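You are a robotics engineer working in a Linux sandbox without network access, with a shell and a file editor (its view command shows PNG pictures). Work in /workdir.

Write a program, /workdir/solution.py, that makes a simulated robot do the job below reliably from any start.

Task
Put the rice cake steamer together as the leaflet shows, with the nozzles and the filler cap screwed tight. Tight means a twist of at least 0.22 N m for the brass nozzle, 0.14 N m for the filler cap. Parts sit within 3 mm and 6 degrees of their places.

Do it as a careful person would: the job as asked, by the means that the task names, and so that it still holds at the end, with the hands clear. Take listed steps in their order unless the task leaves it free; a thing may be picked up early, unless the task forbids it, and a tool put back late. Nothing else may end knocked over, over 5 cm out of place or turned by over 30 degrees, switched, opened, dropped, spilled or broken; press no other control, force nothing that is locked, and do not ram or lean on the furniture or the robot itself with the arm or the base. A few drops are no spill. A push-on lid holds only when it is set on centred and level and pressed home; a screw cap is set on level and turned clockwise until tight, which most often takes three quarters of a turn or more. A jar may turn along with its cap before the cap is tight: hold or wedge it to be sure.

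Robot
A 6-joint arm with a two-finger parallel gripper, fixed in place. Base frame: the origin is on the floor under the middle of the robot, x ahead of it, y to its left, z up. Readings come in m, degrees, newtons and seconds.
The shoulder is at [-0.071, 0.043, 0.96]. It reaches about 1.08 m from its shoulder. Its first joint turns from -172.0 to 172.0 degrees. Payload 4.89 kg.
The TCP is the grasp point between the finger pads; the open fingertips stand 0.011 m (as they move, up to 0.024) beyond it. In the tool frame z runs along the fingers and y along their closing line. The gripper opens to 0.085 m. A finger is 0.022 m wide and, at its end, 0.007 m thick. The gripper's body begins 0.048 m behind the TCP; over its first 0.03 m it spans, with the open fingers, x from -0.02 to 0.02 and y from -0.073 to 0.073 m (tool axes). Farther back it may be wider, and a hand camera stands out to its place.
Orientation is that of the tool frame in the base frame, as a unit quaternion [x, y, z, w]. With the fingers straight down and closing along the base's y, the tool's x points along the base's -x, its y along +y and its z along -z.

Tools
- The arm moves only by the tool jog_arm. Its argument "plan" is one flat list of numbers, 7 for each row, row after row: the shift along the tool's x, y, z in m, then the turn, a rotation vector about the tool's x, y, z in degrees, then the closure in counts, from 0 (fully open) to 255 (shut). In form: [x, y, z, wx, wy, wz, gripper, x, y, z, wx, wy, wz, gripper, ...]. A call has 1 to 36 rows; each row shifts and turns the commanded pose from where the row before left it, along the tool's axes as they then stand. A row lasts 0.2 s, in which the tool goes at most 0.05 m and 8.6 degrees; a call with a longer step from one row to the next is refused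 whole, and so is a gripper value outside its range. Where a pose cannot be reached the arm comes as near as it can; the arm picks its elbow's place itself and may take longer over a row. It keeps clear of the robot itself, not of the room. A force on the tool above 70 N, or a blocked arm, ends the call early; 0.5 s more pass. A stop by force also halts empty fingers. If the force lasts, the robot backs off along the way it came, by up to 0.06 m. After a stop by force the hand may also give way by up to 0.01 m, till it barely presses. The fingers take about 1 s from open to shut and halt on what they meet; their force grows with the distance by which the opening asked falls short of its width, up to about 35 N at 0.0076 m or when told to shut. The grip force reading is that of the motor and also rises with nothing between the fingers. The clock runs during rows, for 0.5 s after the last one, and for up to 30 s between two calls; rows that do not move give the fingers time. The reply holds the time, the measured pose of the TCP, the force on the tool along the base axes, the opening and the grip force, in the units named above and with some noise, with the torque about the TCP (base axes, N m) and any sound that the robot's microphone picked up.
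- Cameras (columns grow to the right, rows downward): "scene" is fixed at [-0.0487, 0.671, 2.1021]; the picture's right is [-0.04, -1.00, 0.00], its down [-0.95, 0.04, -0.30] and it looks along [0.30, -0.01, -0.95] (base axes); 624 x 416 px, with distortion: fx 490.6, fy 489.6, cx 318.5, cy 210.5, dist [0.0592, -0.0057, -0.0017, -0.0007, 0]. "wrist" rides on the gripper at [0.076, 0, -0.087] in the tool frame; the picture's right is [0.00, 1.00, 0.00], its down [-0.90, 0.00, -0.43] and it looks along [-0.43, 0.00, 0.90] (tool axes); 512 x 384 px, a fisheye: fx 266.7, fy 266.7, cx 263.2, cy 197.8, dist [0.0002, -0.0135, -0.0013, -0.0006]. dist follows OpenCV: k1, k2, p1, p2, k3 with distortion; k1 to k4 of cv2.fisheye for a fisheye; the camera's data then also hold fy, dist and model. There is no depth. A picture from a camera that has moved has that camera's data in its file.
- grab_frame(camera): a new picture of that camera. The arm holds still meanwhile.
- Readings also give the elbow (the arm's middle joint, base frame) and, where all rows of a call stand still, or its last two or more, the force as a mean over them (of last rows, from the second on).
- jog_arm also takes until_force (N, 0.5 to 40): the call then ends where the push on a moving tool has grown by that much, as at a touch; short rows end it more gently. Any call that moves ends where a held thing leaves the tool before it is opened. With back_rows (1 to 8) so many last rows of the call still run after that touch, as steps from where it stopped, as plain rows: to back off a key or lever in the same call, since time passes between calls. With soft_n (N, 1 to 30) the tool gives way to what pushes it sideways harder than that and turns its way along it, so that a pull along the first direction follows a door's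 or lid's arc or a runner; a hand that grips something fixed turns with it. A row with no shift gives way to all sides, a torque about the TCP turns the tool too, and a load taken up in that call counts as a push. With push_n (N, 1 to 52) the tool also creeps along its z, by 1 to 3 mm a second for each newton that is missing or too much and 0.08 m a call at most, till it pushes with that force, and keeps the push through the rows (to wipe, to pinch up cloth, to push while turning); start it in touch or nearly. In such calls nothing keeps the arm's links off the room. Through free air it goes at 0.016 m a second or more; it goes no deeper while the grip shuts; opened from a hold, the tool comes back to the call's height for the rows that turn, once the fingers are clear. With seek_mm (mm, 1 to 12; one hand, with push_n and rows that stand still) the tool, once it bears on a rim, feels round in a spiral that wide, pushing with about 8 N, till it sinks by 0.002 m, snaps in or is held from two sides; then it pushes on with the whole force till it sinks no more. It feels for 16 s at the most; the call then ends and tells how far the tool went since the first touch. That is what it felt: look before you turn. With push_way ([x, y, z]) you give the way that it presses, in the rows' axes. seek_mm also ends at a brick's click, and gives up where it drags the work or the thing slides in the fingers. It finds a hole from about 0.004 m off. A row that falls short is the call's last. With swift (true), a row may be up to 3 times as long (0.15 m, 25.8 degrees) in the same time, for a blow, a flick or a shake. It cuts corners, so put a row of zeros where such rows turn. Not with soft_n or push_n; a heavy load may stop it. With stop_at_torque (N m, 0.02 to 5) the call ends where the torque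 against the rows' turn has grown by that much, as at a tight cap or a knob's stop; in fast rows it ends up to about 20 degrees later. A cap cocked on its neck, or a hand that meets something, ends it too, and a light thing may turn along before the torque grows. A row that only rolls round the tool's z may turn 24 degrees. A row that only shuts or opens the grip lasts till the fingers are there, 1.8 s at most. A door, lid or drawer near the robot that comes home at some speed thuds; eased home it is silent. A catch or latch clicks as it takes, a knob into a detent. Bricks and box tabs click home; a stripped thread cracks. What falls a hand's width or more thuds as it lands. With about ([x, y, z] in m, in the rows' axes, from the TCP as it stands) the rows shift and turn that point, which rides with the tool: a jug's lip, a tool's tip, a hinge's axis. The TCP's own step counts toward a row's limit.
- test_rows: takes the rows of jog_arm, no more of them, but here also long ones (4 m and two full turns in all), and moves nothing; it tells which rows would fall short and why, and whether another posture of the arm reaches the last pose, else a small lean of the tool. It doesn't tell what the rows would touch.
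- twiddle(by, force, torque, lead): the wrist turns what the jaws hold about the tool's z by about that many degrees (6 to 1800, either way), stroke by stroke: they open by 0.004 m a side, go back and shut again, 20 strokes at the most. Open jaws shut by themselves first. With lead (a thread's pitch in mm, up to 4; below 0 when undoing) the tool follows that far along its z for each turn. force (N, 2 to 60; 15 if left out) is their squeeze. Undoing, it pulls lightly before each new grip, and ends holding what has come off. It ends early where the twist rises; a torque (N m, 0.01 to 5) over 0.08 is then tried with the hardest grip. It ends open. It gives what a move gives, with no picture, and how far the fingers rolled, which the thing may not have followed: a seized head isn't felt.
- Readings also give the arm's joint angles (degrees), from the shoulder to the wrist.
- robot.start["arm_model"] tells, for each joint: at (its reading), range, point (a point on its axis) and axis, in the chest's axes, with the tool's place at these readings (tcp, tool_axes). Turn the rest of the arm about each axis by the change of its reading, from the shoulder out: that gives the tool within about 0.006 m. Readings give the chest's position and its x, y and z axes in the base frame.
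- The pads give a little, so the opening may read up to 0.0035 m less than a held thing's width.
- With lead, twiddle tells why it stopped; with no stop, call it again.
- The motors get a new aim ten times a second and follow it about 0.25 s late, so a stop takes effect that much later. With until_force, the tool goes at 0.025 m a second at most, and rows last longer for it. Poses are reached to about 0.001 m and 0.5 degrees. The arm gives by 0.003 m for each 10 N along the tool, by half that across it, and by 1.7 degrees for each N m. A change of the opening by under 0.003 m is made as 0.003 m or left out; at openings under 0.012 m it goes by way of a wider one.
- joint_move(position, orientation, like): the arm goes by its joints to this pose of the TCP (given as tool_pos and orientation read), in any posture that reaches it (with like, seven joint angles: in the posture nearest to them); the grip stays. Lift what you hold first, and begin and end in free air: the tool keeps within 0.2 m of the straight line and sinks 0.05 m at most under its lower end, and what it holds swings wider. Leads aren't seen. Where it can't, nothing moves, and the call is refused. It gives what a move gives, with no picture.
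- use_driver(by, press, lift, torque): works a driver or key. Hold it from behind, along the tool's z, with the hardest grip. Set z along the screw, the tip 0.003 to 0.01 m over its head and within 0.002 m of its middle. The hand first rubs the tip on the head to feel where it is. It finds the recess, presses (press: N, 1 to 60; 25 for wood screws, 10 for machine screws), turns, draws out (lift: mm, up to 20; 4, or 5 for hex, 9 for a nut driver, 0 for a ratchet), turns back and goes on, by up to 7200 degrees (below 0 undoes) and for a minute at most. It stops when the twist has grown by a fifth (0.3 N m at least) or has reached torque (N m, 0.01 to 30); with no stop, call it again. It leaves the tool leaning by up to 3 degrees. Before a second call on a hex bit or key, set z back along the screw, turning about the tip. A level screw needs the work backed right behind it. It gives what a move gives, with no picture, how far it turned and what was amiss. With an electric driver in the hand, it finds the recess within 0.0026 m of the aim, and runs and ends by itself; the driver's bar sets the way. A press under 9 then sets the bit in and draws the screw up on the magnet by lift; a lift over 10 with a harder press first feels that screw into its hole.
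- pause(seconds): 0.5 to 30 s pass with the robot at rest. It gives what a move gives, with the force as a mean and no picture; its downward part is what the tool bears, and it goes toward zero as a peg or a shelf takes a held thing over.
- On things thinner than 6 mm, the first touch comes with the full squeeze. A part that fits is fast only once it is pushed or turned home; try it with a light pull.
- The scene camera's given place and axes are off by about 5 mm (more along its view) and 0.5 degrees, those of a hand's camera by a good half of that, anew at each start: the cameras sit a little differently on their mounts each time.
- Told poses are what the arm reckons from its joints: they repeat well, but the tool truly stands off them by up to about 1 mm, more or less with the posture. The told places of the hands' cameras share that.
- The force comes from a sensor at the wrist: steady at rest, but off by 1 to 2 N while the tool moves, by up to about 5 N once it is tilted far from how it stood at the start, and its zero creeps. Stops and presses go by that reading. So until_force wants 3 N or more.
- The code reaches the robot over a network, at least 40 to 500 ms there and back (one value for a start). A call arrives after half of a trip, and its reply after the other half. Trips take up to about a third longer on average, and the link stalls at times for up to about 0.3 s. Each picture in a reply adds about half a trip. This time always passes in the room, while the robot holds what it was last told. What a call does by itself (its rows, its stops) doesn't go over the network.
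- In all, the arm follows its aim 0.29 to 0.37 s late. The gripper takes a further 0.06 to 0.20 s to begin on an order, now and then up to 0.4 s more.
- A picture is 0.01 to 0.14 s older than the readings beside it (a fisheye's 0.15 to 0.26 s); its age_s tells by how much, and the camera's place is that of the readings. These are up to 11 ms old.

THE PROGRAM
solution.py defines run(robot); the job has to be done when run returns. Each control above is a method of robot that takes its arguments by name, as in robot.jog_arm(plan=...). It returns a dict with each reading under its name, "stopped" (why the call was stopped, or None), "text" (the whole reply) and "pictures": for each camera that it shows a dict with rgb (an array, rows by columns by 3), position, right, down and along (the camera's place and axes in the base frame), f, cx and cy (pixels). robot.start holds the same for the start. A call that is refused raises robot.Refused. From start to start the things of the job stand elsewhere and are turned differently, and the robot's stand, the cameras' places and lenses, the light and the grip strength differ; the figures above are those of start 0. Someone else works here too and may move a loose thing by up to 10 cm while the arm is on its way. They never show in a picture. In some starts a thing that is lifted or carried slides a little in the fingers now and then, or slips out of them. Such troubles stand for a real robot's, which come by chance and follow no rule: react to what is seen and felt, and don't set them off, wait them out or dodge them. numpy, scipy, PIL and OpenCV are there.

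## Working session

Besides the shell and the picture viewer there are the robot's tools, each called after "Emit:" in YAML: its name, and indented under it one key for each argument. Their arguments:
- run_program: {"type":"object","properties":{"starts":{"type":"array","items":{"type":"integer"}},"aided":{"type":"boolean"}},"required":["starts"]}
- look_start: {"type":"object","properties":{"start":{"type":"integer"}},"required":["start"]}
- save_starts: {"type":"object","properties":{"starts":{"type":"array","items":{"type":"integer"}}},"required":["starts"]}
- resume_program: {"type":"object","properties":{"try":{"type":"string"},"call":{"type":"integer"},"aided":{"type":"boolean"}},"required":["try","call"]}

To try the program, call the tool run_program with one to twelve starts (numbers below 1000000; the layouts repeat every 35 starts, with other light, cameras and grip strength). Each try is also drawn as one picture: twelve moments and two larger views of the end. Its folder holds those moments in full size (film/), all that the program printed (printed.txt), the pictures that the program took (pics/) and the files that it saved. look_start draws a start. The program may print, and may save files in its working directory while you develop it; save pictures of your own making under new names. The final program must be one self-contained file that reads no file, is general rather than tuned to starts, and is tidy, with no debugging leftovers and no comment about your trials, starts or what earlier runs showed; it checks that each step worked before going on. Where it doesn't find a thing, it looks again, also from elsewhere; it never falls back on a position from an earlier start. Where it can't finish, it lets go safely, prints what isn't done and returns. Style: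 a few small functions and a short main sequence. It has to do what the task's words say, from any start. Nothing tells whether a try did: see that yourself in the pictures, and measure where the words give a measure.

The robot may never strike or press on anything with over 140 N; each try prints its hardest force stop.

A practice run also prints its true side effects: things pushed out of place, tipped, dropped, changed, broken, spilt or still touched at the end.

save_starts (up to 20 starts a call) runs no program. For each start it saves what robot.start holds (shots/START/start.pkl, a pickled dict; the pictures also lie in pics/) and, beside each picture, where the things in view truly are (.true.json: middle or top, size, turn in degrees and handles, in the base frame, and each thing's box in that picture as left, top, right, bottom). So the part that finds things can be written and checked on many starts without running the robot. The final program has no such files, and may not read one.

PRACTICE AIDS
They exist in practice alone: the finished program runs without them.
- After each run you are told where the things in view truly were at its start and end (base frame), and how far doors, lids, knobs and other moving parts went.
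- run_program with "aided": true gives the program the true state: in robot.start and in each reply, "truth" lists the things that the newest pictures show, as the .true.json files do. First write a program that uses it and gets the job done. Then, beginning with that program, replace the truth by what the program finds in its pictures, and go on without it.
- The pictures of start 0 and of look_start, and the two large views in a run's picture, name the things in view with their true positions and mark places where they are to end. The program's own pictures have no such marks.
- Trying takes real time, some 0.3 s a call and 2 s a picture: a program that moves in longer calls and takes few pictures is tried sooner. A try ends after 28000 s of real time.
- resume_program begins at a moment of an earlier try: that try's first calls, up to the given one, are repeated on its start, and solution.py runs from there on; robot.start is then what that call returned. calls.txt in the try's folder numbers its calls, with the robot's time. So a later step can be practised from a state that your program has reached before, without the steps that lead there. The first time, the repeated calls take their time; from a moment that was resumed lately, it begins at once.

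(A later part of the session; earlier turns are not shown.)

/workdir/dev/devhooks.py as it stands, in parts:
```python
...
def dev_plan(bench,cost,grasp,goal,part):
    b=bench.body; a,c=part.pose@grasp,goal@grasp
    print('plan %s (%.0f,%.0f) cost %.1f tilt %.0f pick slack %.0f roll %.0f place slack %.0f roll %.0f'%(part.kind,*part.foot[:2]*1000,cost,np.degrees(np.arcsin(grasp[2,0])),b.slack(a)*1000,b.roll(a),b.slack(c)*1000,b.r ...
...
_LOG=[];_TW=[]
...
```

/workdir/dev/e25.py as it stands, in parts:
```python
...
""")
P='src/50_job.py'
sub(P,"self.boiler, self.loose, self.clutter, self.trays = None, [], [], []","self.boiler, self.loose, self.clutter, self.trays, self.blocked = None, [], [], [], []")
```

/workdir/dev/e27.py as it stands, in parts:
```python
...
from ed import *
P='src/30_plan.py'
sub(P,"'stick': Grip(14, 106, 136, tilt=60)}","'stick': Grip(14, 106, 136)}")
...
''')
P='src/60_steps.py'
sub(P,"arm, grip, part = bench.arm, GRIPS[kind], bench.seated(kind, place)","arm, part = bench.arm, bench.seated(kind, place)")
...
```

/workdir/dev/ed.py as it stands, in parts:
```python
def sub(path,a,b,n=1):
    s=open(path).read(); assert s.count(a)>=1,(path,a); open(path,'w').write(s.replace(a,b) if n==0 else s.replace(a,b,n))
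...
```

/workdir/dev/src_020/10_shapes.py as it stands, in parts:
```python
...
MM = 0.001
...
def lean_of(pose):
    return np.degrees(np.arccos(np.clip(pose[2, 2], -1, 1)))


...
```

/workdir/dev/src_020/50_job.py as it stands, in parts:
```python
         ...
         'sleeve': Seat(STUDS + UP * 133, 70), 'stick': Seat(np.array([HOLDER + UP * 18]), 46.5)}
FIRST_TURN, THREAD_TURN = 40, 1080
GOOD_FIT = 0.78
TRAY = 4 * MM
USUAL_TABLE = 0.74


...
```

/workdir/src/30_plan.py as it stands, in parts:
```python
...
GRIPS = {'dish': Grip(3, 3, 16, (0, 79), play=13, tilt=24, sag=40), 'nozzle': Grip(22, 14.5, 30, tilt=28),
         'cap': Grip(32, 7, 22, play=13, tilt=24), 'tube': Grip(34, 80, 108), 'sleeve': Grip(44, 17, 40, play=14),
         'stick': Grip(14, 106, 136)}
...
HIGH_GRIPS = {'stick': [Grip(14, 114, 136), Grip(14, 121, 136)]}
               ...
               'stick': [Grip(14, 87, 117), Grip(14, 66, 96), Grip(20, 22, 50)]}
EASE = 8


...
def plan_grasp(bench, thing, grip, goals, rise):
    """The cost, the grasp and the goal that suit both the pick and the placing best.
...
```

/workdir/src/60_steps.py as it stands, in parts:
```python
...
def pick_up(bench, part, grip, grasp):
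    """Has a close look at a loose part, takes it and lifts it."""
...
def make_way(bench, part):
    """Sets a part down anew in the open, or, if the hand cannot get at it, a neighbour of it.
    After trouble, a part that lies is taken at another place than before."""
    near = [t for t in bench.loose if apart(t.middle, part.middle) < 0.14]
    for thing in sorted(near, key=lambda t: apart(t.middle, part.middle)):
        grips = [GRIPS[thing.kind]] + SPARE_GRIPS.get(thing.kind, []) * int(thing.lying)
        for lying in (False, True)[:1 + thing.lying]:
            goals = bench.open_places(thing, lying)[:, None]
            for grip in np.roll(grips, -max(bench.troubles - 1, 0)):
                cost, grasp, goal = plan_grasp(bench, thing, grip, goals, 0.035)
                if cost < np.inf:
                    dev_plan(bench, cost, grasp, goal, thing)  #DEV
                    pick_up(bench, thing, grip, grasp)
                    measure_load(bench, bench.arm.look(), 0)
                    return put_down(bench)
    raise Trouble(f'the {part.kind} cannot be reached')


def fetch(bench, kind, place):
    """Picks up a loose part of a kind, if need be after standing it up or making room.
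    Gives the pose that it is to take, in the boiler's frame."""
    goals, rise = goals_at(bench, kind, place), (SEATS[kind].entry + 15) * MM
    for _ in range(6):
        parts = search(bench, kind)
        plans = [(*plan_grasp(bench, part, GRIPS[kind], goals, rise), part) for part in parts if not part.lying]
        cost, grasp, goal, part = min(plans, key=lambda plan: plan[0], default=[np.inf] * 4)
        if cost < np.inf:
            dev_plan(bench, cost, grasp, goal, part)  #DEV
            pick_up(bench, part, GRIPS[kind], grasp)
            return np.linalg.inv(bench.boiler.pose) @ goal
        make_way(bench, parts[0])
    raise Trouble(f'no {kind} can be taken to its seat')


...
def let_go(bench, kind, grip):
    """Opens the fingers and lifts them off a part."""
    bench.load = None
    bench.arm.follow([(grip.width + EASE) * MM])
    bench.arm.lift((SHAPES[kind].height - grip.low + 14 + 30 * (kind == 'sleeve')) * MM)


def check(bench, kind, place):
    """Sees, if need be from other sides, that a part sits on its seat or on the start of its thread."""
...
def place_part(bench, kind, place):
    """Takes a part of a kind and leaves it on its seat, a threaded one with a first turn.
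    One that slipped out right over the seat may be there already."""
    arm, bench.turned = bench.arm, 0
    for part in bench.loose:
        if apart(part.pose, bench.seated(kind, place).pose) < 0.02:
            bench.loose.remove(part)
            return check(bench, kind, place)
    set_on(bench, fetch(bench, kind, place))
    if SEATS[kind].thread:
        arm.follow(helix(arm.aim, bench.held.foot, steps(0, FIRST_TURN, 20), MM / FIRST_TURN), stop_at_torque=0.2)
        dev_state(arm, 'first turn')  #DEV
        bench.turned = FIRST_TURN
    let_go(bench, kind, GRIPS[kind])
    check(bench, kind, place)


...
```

```bash
cd /workdir; cat src/20_vision.py; cat dev/build.py; ls dev; cat dev/x7.py 2>/dev/null | head -50
```

```text
# ---------------------------------------------------------------- seeing

SPAN = 0.28


def nudge(step):
    """The pose for a shift in mm and a turn in degrees."""
    return pose_of(step[:3] * MM, turn(step[3:]))


def finger_tip(opening):
    """How far the fingertips stand beyond the TCP."""
    return np.sqrt(0.05715 ** 2 - (opening / 2 - 0.0049) ** 2) - 0.0328


class View:
    """A picture with its camera's pose, and the hand if that shows in it."""

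    def __init__(self, picture, mount=np.eye(4), tool=None, opening=0.0):
        self.lens, self.tool, self.opening = picture, tool, opening
        axes = np.array([picture['right'], picture['down'], picture['along']], float).T
        self.pose = pose_of(picture['position'], Rotation.from_matrix(axes).as_matrix()) @ mount
        rgb = np.asarray(picture['rgb'], np.float32) / 255
        self.image = cv2.GaussianBlur(np.sqrt(rgb + 0.03), (0, 0), 0.7)
        hue, saturation, value = cv2.split(cv2.cvtColor(cv2.GaussianBlur(rgb, (0, 0), 0.5), cv2.COLOR_RGB2HSV))
        hue, value = wrapped(hue), np.minimum(value / np.percentile(value, 95), 1)
        self.colours = {name: ((hue >= h0) & (hue <= h1) & (saturation >= s0) & (saturation <= s1)
                               & (value >= v0) & (value <= v1)).astype(np.float32)
                        for name, (h0, h1, s0, s1, v0, v1) in COLOURS.items()}
        soft = cv2.GaussianBlur(self.image, (0, 0), 0.8)
        gx, gy = np.gradient(soft, axis=1), np.gradient(soft, axis=0)
        self.slopes = np.dstack([(gx * gx).sum(2), 2 * (gx * gy).sum(2), (gy * gy).sum(2)])
        self.colours['edge'] = np.minimum(np.sqrt((gx * gx + gy * gy).sum(2)) / 0.04, 1)

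    def pixels(self, points, mount=np.eye(4)):
        x, y, z = np.moveaxis(moved(np.linalg.inv(self.pose @ mount), points), -1, 0)
        k = self.lens['dist']
        if self.lens['model'] == 'fisheye':
            r = np.hypot(x, y) + 1e-9
            t = np.arctan2(r, z)
            scale = np.where(t < 1.05, t * np.polyval([k[3], k[2], k[1], k[0], 1], t * t), 9.0) / r
            u, v = x * scale, y * scale
        else:
            a, b = x / z, y / z
            r2 = a * a + b * b
            scale = np.where((r2 < 2) & (z > 0), np.polyval([k[4], k[1], k[0], 1], r2), 9.0)
            u = a * scale + 2 * k[2] * a * b + k[3] * (r2 + 2 * a * a)
            v = b * scale + k[2] * (r2 + 2 * b * b) + 2 * k[3] * a * b
        return np.stack([self.lens['f'] * u + self.lens['cx'], self.lens['fy'] * v + self.lens['cy']], -1)

    def shows(self, points, others=()):
        """Which points lie in the picture, hidden neither by the hand nor by the other things."""
        pixels, eye = self.pixels(points), self.pose[:3, 3]
        free = np.all((pixels > 4) & (pixels < np.array(self.image.shape[1::-1]) - 5), -1)
        if self.tool is not None:
            free &= ~behind_hand(points, eye, self.tool, self.opening)
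        for other in others:
            free &= ~behind(other, points, eye, -1.0)
        return free


def sample(image, pixels, how=cv2.INTER_LINEAR):
    return cv2.remap(image, pixels.astype(np.float32), None, how)


def slab(start, way, low, high):
    """The span of t for which start + t * way lies between low and high."""
    way = np.where(np.abs(way) < 1e-9, 1e-9, way)
    a, b = (low - start) / way, (high - start) / way
    return np.minimum(a, b), np.maximum(a, b)


def behind(thing, points, eye, shrink):
    """Which points a thing hides from the eye, its walls thinned by shrink mm."""
    inverse = np.linalg.inv(thing.pose)
    start = moved(inverse, points) / MM
    way = moved(inverse, eye) / MM - start
    hidden = np.zeros(len(start), bool)
    for x, y, foot, top, bore, radius, _ in thing.solids:
        t0, t1 = slab(start[:, 2], way[:, 2], foot + shrink, top - shrink)
        t0, t1 = np.maximum(t0, 0), np.minimum(t1, 1)
        p, d = start[:, :2] - (x, y), way[:, :2]
        nearest = np.clip(-(p * d).sum(1) / ((d * d).sum(1) + 1e-9), t0, t1)
        r0, r1, least = (np.linalg.norm(p + t[:, None] * d, axis=1) for t in (t0, t1, nearest))
        hidden |= (t0 < t1) & (least < radius - shrink) & (np.maximum(r0, r1) > bore + shrink)
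    return hidden


def behind_hand(points, eye, tool, opening):
    inverse = np.linalg.inv(tool)
    start = moved(inverse, points) / MM
    way = moved(inverse, eye) / MM - start
    half, tip = opening / 2 / MM, finger_tip(opening) / MM
    boxes = [((-12.5, half - 1.5, tip - 40), (12.5, half + 9, tip + 1.5)),
             ((-10, half, tip - 45), (10, half + 16, tip - 12)),
             ((-21, half - 1, -90), (21, 75, tip - 41)), ((-40, 0, -60), (21, 45, -47))]
    hidden = np.zeros(len(start), bool)
    for side in (np.array([1, 1, 1]), np.array([1, -1, 1])):
        for low, high in boxes:
            t0, t1 = slab(start * side, way * side, np.array(low), np.array(high))
            hidden |= np.maximum(t0.max(1), 0) < np.minimum(t1.min(1), 1)
    return hidden


def outline(view, thing, others=()):
    """The points of a thing's edges that show in a view (its own frame) and their normals in the picture."""
    eye = moved(np.linalg.inv(thing.pose), view.pose[:3, 3]) / MM
    points, ways = [], []
    for x, y, foot, top, bore, radius, edges in thing.solids:
        toward, distance = bearing(eye - (x, y, 0)), np.hypot(eye[0] - x, eye[1] - y)
        for edge, z, r in (('b', foot, radius), ('o', top, radius), ('f', top, radius), ('i', top, bore)):
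            if edge in edges:
                angles = np.linspace(0, 360, int(np.clip(3 * r, 24, 90)), endpoint=False)
                if edge == 'f' and eye[2] > top:
                    angles = toward + 90 + angles / 2
                points.append(polar(r, angles, z) + (x, y, 0))
                ways.append(polar(1.0, angles + 90))
        if 's' in edges and distance > 1.2 * radius:
            heights = np.arange(foot + 2, top - 1, 2.0 / np.sin(np.arctan2(distance, abs(eye[2] - top))))
            for side in (-1, 1):
                angle = toward + side * np.degrees(np.arccos(radius / distance))
                points.append(polar(radius, angle, heights) + (x, y, 0))
                ways.append(np.tile(UP, (len(heights), 1)))
    points, ways = np.vstack(points) * MM, np.vstack(ways) * 0.1 * MM
    placed = moved(thing.pose, points)
    free = view.shows(placed, others) & ~behind(thing, placed, view.pose[:3, 3], 0.15)
    along = view.pixels(moved(thing.pose, points + ways)) - view.pixels(placed)
    normals = along[:, ::-1] * (1, -1) / (np.linalg.norm(along, axis=1, keepdims=True) + 1e-12)
    return points[free], normals[free]


def find_edges(view, pixels, normals, reach):
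    """How far along each normal the picture's edge lies (px), and how much that counts (0 to 1)."""
    steps = np.arange(-reach - 0.5, reach + 0.51, 0.125)
    lines = sample(view.image, pixels[:, None] + steps[:, None] * normals[:, None], cv2.INTER_CUBIC)
    slope = np.linalg.norm(lines[:, 8:] - lines[:, :-8], axis=2)
    peaks = np.zeros_like(slope)
    peaks[:, 1:-1] = slope[:, 1:-1] * (slope[:, 1:-1] >= np.maximum(slope[:, :-2], slope[:, 2:]))
    best = (peaks * np.exp(-0.5 * (steps[4:-4] / reach) ** 2)).argmax(1)
    return steps[4:-4][best], np.clip((peaks[np.arange(len(best)), best] - 0.008) / 0.03, 0, 1)


def best_guesses(view, thing, spread, frame, others, count=4):
    """The steps (as for nudge, in frame) within about twice spread whose outline lies best on edges."""
    points, normals = outline(view, thing, others)
    if len(points) < 12:
        return []
    points, (nx, ny) = points[::1 + len(points) // 160], normals[::1 + len(points) // 160].T
    steps = np.random.default_rng(0).normal(size=(500 * np.count_nonzero(spread) - 500, 6)) * spread
    local = moved(np.linalg.inv(frame) @ thing.pose, points)
    tried = moved(frame, local @ turn(steps[:, 3:]).transpose(0, 2, 1) + steps[:, None, :3] * MM)
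    slope = (sample(view.slopes, view.pixels(tried)) * np.c_[nx * nx, nx * ny, ny * ny]).sum(2)
    score = np.minimum(np.sqrt(np.abs(slope)), 0.04).mean(1)
    return [np.zeros(6)] + list(steps[np.argsort(-score)[:count]])


def refine(views, thing, step, spread, frame, others):
    """Fits the outline to the edges. step and spread: six figures for the thing, six for the camera's mount.
    Gives the step, the pose and the share of the outline that lies on an edge."""
    free = np.flatnonzero(spread)
    local = np.linalg.inv(frame) @ thing.pose

    def pose_at(s):
        return frame @ nudge(s[:6]) @ local

    for reach in (4.0, 2.5, 1.5, 1.5, 1.5):
        rows, gaps, weights = [], [], []
        for view in views:
            points, normals = outline(view, thing.at(pose_at(step)), others)
            if len(points) < 12:
                return step, pose_at(step), 0.0
            pixels, *near = (view.pixels(moved(pose_at(s), points), nudge(s[6:]))
                             for s in [step, *(step + 0.01 * np.eye(12)[free])])
            gap, weight = find_edges(view, pixels, normals, reach)
            rows.append(((np.array(near) - pixels) * normals).sum(2).T / 0.01)
            gaps.append(gap)
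            weights.append(weight)
        rows, gaps, weights = np.vstack(rows), np.concatenate(gaps), np.concatenate(weights)
        change, prior = np.zeros(len(free)), 1 / spread[free] ** 2
        for _ in range(6):
            trust = weights / (1 + ((gaps - rows @ change) / (0.3 * reach)) ** 2)
            change = np.linalg.solve(rows.T * trust @ rows + np.diag(prior), rows.T * trust @ gaps - prior * step[free])
        step = step + change @ np.eye(12)[free]
    near = 0.75 + 0.05 / np.linalg.norm(views[0].pose[:3, 3] - thing.middle[:3, 3])
    return step, pose_at(step), float(np.mean(np.minimum(2 * weights, 1) * (np.abs(gaps - rows @ change) < near)))


def fit(view, thing, spread, others=(), frame=None, also=()):
    """The pose near a thing's own that matches the view (and those in also) best, and how well (0 to 1).
    spread: how far off it may be along (mm) and about (degrees) the axes of frame, else its own."""
    frame = thing.middle if frame is None else frame
    spread = np.array(spread, float)
    fits = [refine([view, *also], thing, np.r_[step, np.zeros(6)], np.r_[spread, np.zeros(6)], frame, others)[1:]
            for step in best_guesses(view, thing, spread, frame, others)]
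    return max(fits, key=lambda f: f[1], default=(thing.pose, 0.0))


def fit_askew(view, thing, others, also=()):
    """As fit, for a thing that may rest on anything at any slant."""
    size = 1 + thing.shape.radius / 80
    for share in (1, 1, 0.5):
        spread = np.array((3 * size, 3 * size, 3 * size, 6, 6, 8 * (thing.kind in TURNS))) * share
        pose, quality = fit(view, thing, spread, others, also=also)
        thing = thing.at(pose)
        if quality < 0.45:
            break
    return pose, quality


def facing(views, boiler, known=None):
    """Of the three poses that the boiler's studs allow, the one that its marks bear out; in doubt the known one."""
    def score(pose):
        hits = [sample(view.colours[colour], view.pixels(moved(pose, points * MM))[None]).mean()
                for view in views for colour, points in MARKS.items()]
        return np.mean(hits) + (0.3 * (pose[:3, 0] @ known.pose[:3, 0]) if known else 0)

    return max((boiler.pose @ pose_of(np.zeros(3), turn(UP * yaw)) for yaw in (0, 120, 240)), key=score)


def find_mount(views, thing, spread):
    """The pose of a thing and the mount of the camera that fit all the views, and how well.
    spread: how far off the thing may be, as for fit."""
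    frame, spread = pose_of(thing.foot), np.r_[spread, 3, 3, 3, 0.5, 0.5, 0.5]
    marks = np.array([(x, y, top) for x, y, _, top, *_ in thing.solids]) * MM
    fits = [fit(view, thing, (6, 6, 4, 0, 0, 2)) for view in views]

    def gaps(step):
        placed = moved(frame @ nudge(step[:6]) @ np.linalg.inv(frame) @ thing.pose, marks)
        return np.concatenate([quality ** 4 * (view.pixels(placed, nudge(step[6:])) - view.pixels(moved(pose, marks)))
                               for view, (pose, quality) in zip(views, fits)] + [step / (spread + 0.01)], None)

    step = least_squares(gaps, np.zeros(12), loss='soft_l1').x * (spread > 0)
    for _ in range(2):
        step, pose, quality = refine(views, thing, step, spread, frame, ())
    return pose, nudge(step[6:]), quality


def rings(colours):
    """The pattern of a part that stands."""
    return [(polar(radius, np.arange(0, 360, 5.0), z), colour) for z, radius, colour in colours]


def stripes(shape, heading):
    """The pattern of a part that lies: its colour between two edges."""
    line = polar(np.linspace(-0.45, 0.45, 40) * shape.height, heading, shape.flank)
    aside = polar(shape.flank, heading + 90)
    return [(np.vstack([line - aside / 2, line + aside / 2]), shape.colours[0][2]),
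            (line - aside, 'edge'), (line + aside, 'edge')]


def spot(view, patterns, size, middle, span, step, count):
    """The places within span of middle, size (mm) apart, where one of the patterns shows best, each with its score
    and that pattern's number. A pattern is a list of level sets of points (mm) with their colour."""
    ticks = np.arange(-span, span, step)
    grid = np.stack(np.broadcast_arrays(ticks[None, :], ticks[:, None], 0.0), -1) + middle
    planes, scores = {}, np.ones((len(patterns), *grid.shape[:2]), np.float32)
    for score, pattern in zip(scores, patterns):
        for points, colour in pattern:
            z, spots = points[0, 2], np.rint(points[:, 1::-1] * MM / step).astype(int)
            if (z, colour) not in planes:
                planes[z, colour] = sample(view.colours[colour], view.pixels(grid + UP * z * MM))
            cells = np.abs(spots).max()
            kernel = np.zeros((2 * cells + 1,) * 2, np.float32)
            np.add.at(kernel, tuple(spots.T + cells), 1 / len(spots))
            score *= cv2.filter2D(planes[z, colour], -1, kernel)
    score, found = cv2.GaussianBlur(scores.max(0), (0, 0), 1.0), []
    for _ in range(count):
        row, column = np.unravel_index(score.argmax(), score.shape)
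        found.append((grid[row, column], float(score[row, column]), scores[:, row, column].argmax()))
        cv2.circle(score, (int(column), int(row)), int(size * MM / step), 0, -1)
    return found


def best_fits(view, groups, fitter):
    """For each group of guesses at a thing the one that fits best, with its fit; the best first."""
    found = [max(((Thing(guess.kind, pose, guess.fitted, view), quality) for guess in group
                  for pose, quality in [fitter(guess)]), key=lambda f: f[1]) for group in groups]
    return sorted(found, key=lambda f: -f[1])


def upright_guesses(view, kind, extras, middle, count):
    shape = SHAPES[kind]
    spots = spot(view, [rings(shape.colours)], 1.2 * shape.radius, middle, SPAN, 1.5 * MM, count)
    return [[Thing(kind, pose_of(place, turn(UP * yaw)), fitted) for yaw in TURNS.get(kind, [0]) for fitted in extras]
            for place, score, _ in spots if score > 0.12]


def detect(view, kind, extras, middle, others=(), count=5):
    """The upright parts of a kind that a view shows round middle, each with one of the extra solids."""
    return best_fits(view, upright_guesses(view, kind, extras, middle, count),
                     lambda guess: fit(view, guess, (3, 3, 0, 0, 0, 8 * (kind in TURNS)), others))


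def detect_astray(view, kind, middle, others):
    """The parts of a kind that lean or lie round middle. Their fit counts for less, as it has more freedom."""
    shape, headings = SHAPES[kind], range(0, 180, 6)
    groups = upright_guesses(view, kind, [()], middle, 4)
    if shape.flank:
        spots = spot(view, [stripes(shape, heading) for heading in headings], 25, middle, SPAN, 1.5 * MM, 8)
        groups += [[laid(kind, place, headings[number] + flip) for flip in (0, 180)]
                   for place, score, number in spots if score > 0.1]
    return [(part, quality - (0.1 if shape.flank and not part.lying else 0.03))
            for part, quality in best_fits(view, groups, lambda guess: fit_askew(view, guess, others))]
import sys,glob,re
final='final' in sys.argv
extra=[a for a in sys.argv[1:] if a.endswith('.py')]
s=''.join(open(f).read() for f in sorted(glob.glob('src/*.py')))
if final: s=''.join(l for l in s.splitlines(True) if '#DEV' not in l).rstrip()+'\n'
else: s+=open('dev/devhooks.py').read()+''.join(open(f).read() for f in extra)
open('solution.py','w').write(s)
compile(s,'solution.py','exec')
a.png
b.png
ba.py
ba0.pkl
build.py
devhooks.py
e1.py
e2.py
e20.py
e21.py
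e22.py
e23.py
e24.py
e25.py
e26.py
e27.py
e3.py
e4.py
e5.py
e6.py
e7.py
ed.py
geo.py
grid.py
head0.py
lg.sh
lg2.sh
lib0.py
m0.png
m1.png
m2.png
m3.png
meas.py
montage.py
mount0.pkl
src_014
src_015
src_016
src_017
src_018
src_020
t1.py
t10.py
t11.py
t11s.txt
t11t.txt
t12.py
t13.py
t14.py
t15.py
t16.py
t17.py
t18.py
t19.py
t2.py
t20.py
t21.py
t3.py
t4.py
t5.py
t6.py
t7.py
t8.py
t9.py
t_detect.py
t_plan.py
tune.py
tv.py
x1.py
x2.py
x3.py
x4.py
x5.py
x6.py
x7.py
_rng=np.random.default_rng()
_ODDS={'dish':0.25,'nozzle':0.25,'cap':0.3,'tube':0.2,'sleeve':0.2,'stick':0.7}
_DROPS=[]
def dev_lifted(bench):
    arm,kind=bench.arm,bench.load.kind
    if bench.taken.lying or _DROPS.count(kind)>0 or _rng.random()>_ODDS[kind]: return
    for _ in range(200):
        h=_rng.uniform(0,360); tilt=_rng.uniform(0,8) if kind=='dish' else _rng.uniform(5,30) if kind in ('tube','stick') else _rng.uniform(25,48); z=_rng.uniform(0.025,0.07)
        foot=bench.taken.foot+polar(_rng.uniform(0,0.03),bearing(bench.boiler.foot-bench.taken.foot))
        pose=pose_of(foot+UP*z,turn(polar(tilt,h+90))@bench.held.pose[:3,:3])
        tool=pose@np.linalg.inv(bench.load.pose)
        if np.isfinite(pose_cost(bench.body,tool,0.03,arm.opening+0.02,bench.things())) and clearance(bench.load.at(pose).skin(),0,bench.things())>0.002: break
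    else: return
    _DROPS.append(kind)
    arm.follow([tool],0.015,rest=2)
    arm.follow([min(arm.opening+0.02,0.085)],rest=3)
    arm.lift(0.03); arm.follow([0.0])
    raise Trouble('drill: %s from %.0f tilt %.0f'%(kind,z*1000,tilt))
def dev_end(bench):
    print(' '*2400); print('twists',*_TW,'left',sum(map(len,bench.open_seats.values())),'real %.0f'%(_tm.time()-_T0)); print(*_LOG[:12],sep='\n')
```

```bash
cd /workdir; cat > dev/e28.py <<'EOF'
import sys; sys.path.insert(0,'dev')
from ed import *
sub('src/60_steps.py','''        plans = [(*plan_grasp(bench, part, GRIPS[kind], goals, rise), part) for part in parts if not part.lying]
        cost, grasp, goal, part = min(plans, key=lambda plan: plan[0], default=[np.inf] * 4)
        if cost < np.inf:
            dev_plan(bench, cost, grasp, goal, part)  #DEV
            pick_up(bench, part, GRIPS[kind], grasp)
            return np.linalg.inv(bench.boiler.pose) @ goal
''','''        for grip in [GRIPS[kind], *HIGH_GRIPS.get(kind, [])]:
            plans = [(*plan_grasp(bench, part, grip, goals, rise), part) for part in parts if not part.lying]
            cost, grasp, goal, part = min(plans, key=lambda plan: plan[0], default=[np.inf] * 4)
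            if cost < np.inf:
                dev_plan(bench, cost, grasp, goal, part)  #DEV
                print('   grip low', grip.low)  #DEV
                pick_up(bench, part, grip, grasp)
                return np.linalg.inv(bench.boiler.pose) @ goal
''',1)
sub('src/60_steps.py','''    let_go(bench, kind, GRIPS[kind])
    check(bench, kind, place)''','''    let_go(bench, kind, bench.grip)
    check(bench, kind, place)''',1)
sub('src/60_steps.py','''                cost, grasp, goal = plan_grasp(bench, thing, grip, goals, 0.035)
                if cost < np.inf:
                    dev_plan(bench, cost, grasp, goal, thing)  #DEV
''','''                cost, grasp, _ = plan_grasp(bench, thing, grip, goals, 0.035)
                if cost < np.inf:
                    dev_plan(bench, cost, grasp, _, thing)  #DEV
''',1)
sub('src/50_job.py','''FIRST_TURN, THREAD_TURN = 40, 1080
GOOD_FIT = 0.78
TRAY = 4 * MM
USUAL_TABLE = 0.74
''','''FIRST_TURN, THREAD_TURN = 40, 1080  # degrees: to start a thread, and from its start to its end
GOOD_FIT = 0.78  # the share of an outline that has to lie on edges
TRAY = 4 * MM  # a tray's floor over the table
USUAL_TABLE = 0.74  # a first guess at the table's height, until it is measured
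''',1)
sub('src/20_vision.py','''SPAN = 0.28
''','''SPAN = 0.28  # how far round the middle of a view parts are looked for (m)
''',1)
sub('src/30_plan.py','''EASE = 8
''','''EASE = 8  # how much wider than a part the fingers open to let go of it (mm)
''',1)
EOF
python3 dev/e28.py; awk 'length>120 && !/#DEV/' src/*.py; cat dev/devhooks.py; cat dev/t20.py; cat dev/lg.sh
```

```text
import pickle as _pk
np.set_printoptions(suppress=True, precision=4, linewidth=200)
NAMES={'steamer boiler':'boiler','drip dish':'dish','bamboo tube':'tube','rattan sleeve':'sleeve','push stick':'stick','brass nozzle':'nozzle','filler cap':'cap'}
_N=[0]; _TR=[None]; import time as _tm; _T0=_tm.time()
def dev_reply(arm, reply):
    extra=[l for l in reply['text'].split('\n') if l.split(':')[0] not in ('time_s','mean force','tool_pos','orientation','force','wrist_torque','opening','gripper_force','joint angles','elbow','chest position','chest axes',"joints allow a turn about the tool's z of") and l.strip()]
    if extra: print('   t=%.1f'%reply['time_s'],' | '.join(extra)[:230])
def dev_state(arm,tag):
    print('   %s t=%.1f p=%s F=%s T=%s w=%.1f sq=%.0f'%(tag,arm.reply['time_s'],(arm.tool[:3,3]*1000).round(1),arm.force,arm.torque,arm.opening*1000,arm.squeeze))
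def dev_draw(view,things,tag,others=()):
    s=2
    im=cv2.resize(np.asarray(view.lens['rgb'])[:,:,::-1],None,fx=s,fy=s,interpolation=cv2.INTER_CUBIC)
    for t in things:
        p,n=outline(view,t,[o for o in list(things)+list(others) if o is not t])
        if len(p):
            for q in view.pixels(moved(t.pose,p)): cv2.circle(im,tuple(int(v) for v in np.rint(((q+.5)*s-.5)*16)),10,(0,255,0),-1,cv2.LINE_AA,4)
    _N[0]+=1
    cv2.imwrite('v%03d_%s.jpg'%(_N[0],tag),im,[cv2.IMWRITE_JPEG_QUALITY,88])
    lens={k:v for k,v in view.lens.items()}
    _pk.dump(dict(lens=lens,pose=view.pose,tool=view.tool,opening=view.opening,things=[(t.kind,t.pose,t.fitted) for t in things],others=[(t.kind,t.pose,t.fitted) for t in others],truth=_TR[0]),open('v%03d_%s.pkl'%(_N[0],tag),'wb'))
def dev_loose(bench,view):
    print('   loose',' '.join('%s(%.0f,%.0f%s)'%(t.kind[:2],t.foot[0]*1000,t.foot[1]*1000,' L%.0f'%lean_of(t.pose) if lean_of(t.pose)>1 else '') for t in bench.loose))
    dev_draw(view,bench.loose,'loose')

class Counted:
    def __init__(s,robot,n=0,start=None): s._r=robot; s.n=n; s.start=start or robot.start; s.last=robot.start
    def __getattr__(s,name):
        f=getattr(s._r,name)
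        if name=='Refused': return f
        def g(**k):
            s.n+=1; r=f(**k)
            if 'tool_pos' in r: s.last=r
            if name=='grab_frame': _TR[0]=r.get('truth')
            return r
        return g
def dev_save(bench,tag):
    a=bench.arm
    if tag=='surveyed':
        for t in a.robot.start.get('truth') or []:
            if 'boiler' in t['name'] and abs(wrapped(t['yaw']-bearing(bench.boiler.pose[:3,0])))>5: dev_note('WRONG YAW')
        if len(bench.loose)!=12: dev_note('survey saw %d'%len(bench.loose))
    st=dict(n=a.robot.n,start=a.robot.start,last={k:v for k,v in a.robot.last.items() if k!='pictures'},mount=a.mount,aim=a.aim,closure=a.closure,boiler=bench.boiler.pose,fitted=bench.boiler.fitted,seats=bench.open_seats,loose=[(t.kind,t.pose) for t in bench.loose],load=(bench.load.kind,bench.load.pose) if bench.load else None)
    _pk.dump(st,open('state_%d.pkl'%a.robot.n,'wb')); print('== saved',tag,'call',a.robot.n,'t=%.0f real=%.0f cpu=%.0f'%(a.reply['time_s'],_tm.time()-_T0,_tm.process_time()))
def dev_load(robot,path):
    st=_pk.load(open(path,'rb'))
    bench=Bench(Counted(robot,st['n'],st['start'])); a=bench.arm
    a.read(st['last']); a.robot.last=st['last']; a.mount,a.aim,a.closure=st['mount'],st['aim'],st['closure']
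    bench.boiler=Thing('boiler',st['boiler'],st['fitted']); bench.open_seats=st['seats']; bench.loose=[Thing(*t) for t in st['loose']]; bench.load=Thing(*st['load']) if st['load'] else None
    return bench

def dev_plan(bench,cost,grasp,goal,part):
    b=bench.body; a,c=part.pose@grasp,goal@grasp
    print('plan %s (%.0f,%.0f) cost %.1f tilt %.0f pick slack %.0f roll %.0f place slack %.0f roll %.0f'%(part.kind,*part.foot[:2]*1000,cost,np.degrees(np.arcsin(grasp[2,0])),b.slack(a)*1000,b.roll(a),b.slack(c)*1000,b.roll(c)))
def dev_truth(kind,pose):
    T=[t for t in _TR[0] or [] if NAMES.get(t['name'])==kind]
    if not T or kind=='boiler': return ''
    c=moved(pose,UP*SHAPES[kind].height/2000)
    t=min(T,key=lambda t:np.linalg.norm(c-t['centre']))
    return 'err %s tilt %s'%(((c-t['centre'])*1000).round(1),t.get('tilt'))
def dev_fit(bench,view,tag,thing,pose,q,note=''):
    print('   '+note,'%s %s q %.2f moved %s turn %s lean %.1f %s [v%d]'%(tag,thing.kind,q,((pose-thing.pose)[:3,3]*1000).round(1),turn_of(pose[:3,:3]@thing.pose[:3,:3].T).round(1),lean_of(pose),dev_truth(thing.kind,pose),_N[0]+1))
    dev_draw(view,[thing.at(pose)],tag+'_'+thing.kind,[] if tag=='held' else [t for t in bench.things(thing)+([bench.held] if bench.load else [])])
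def dev_err(arm,pose):
    print('   off',((arm.tool-pose)[:3,3]*1000).round(1),turn_of(arm.tool[:3,:3]@pose[:3,:3].T).round(1))

PEEK=[False]
def dev_peek(bench,part):
    if PEEK[0]:
        bench.arm.look()
        print('      truth',[(t['centre'],t['yaw'],t['tilt']) for t in _TR[0] or [] if NAMES.get(t['name']) in (part.kind,'boiler') and np.hypot(*(part.foot-t['centre'])[:2])<0.06])
OFFSET=[0]
def dev_offset(bench): pass
def dev_order(bench): return False
def dev_lifted(bench): pass
def dev_note(s): _LOG.append(s); print('NOTE',s)
_LOG=[];_TW=[]
def dev_twist(t): print('   twist %.3f'%t); _TW.append('%.2f'%t)
def dev_end(bench):
    print(' '*2100); print('twists',*_TW,'left',sum(map(len,bench.open_seats.values())),'real %.0f'%(_tm.time()-_T0)); print(*_LOG[:8],sep='\n')
def dev_trouble(bench,trouble):
    _LOG.append('t=%.0f %s'%(bench.arm.reply['time_s'],str(trouble)[:70]))
    a=bench.arm; dev_state(a,'TROUBLE call %d'%a.robot.n)
    for cam in ('wrist','scene'):
        v=a.look(cam); dev_draw(v,[],'trouble_'+cam)
    print('      truth',[(t['name'],t['centre'],t['tilt']) for t in _TR[0] or [] if t['name'] in NAMES])
import sys; sys.path.insert(0,'dev')
from t19 import *
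from math import erf
def stick_ok(dist,yaw):
    bench,b=setup(dist,yaw)
    part=s.Thing('stick',s.pose_of(np.r_[b.base[:2],0.744]+s.polar(0.9,35)))
    return np.isfinite(s.plan_grasp(bench,part,s.GRIPS['stick'],s.goals_at(bench,'stick',s.SEATS['stick'].places[0]),0.0615)[0])
def wrench_ok(dist,yaw):
    bench,b=setup(dist,yaw); bench.boiler.fitted=bench.boiler.fitted[:len(s.SHAPES['dish'].solids)]
    try:
        for p in s.SEATS['nozzle'].places: s.plan_stroke(b,bench.seated('nozzle',p),s.WRENCHES['nozzle'],20,bench.things())
    except s.Trouble: return False
    return True
def lim(f,yaw):
    lo,hi=0.78,0.98
    for _ in range(6):
        m=(lo+hi)/2
        if f(m,yaw): lo=m
        else: hi=m
    return lo
tail=lambda d:0.5*(1-erf((d-0.81)/0.055/2**.5))
f,ys=(stick_ok,range(0,360,10)) if sys.argv[1]=='s' else (wrench_ok,range(0,120,8))
L=[lim(f,y) for y in ys]
print(sys.argv[1],*['%d:%.3f'%(s.wrapped(y+130-56),l) for y,l in zip(ys,L)]); print('p',np.mean([tail(l) for l in L]))
#!/bin/bash
grep -v "loose\|truth" runs/$1/printed.txt | sed 's/the force on the tool changed by as much as was asked.*/force/; s/; the commanded pose.*//; s/the torque grew by the amount asked/torque/' | cut -c1-${2:-175}
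```

```bash
cd /workdir; cat > dev/x8.py <<'EOF'
_rng=np.random.default_rng()
_ps=plan_stroke
def plan_stroke(bench, part, grips, enough):
    b=bench.body; span=b.span
    dist=np.hypot(*(bench.boiler.foot-b.base)[:2])
    try:
        for far in (0.985,0.97,0.955,0.94,0.92,0):
            b.span=span-max(far-dist,0)
            try:
                r=_ps(bench,part,grips,enough)
                if len(grips)==3: _LOG.append('far %.3f grip %d tilt %.0f stroke %d'%(far,grips.index(r[0]),180-lean_of(r[1]),r[2]))
                return r
            except Trouble:
                if far==0: raise
    finally: b.span=span
GRIPS['stick']=HIGH_GRIPS['stick'][int(_rng.integers(2))]
def dev_end(bench):
    print(' '*2100); print('stick low',GRIPS['stick'].low,'twists',*_TW,'left',sum(map(len,bench.open_seats.values())),'real %.0f'%(_tm.time()-_T0)); print(*_LOG[:10],sep='\n')
EOF
python3 dev/build.py dev/x8.py && echo ok
```

```text
ok
```

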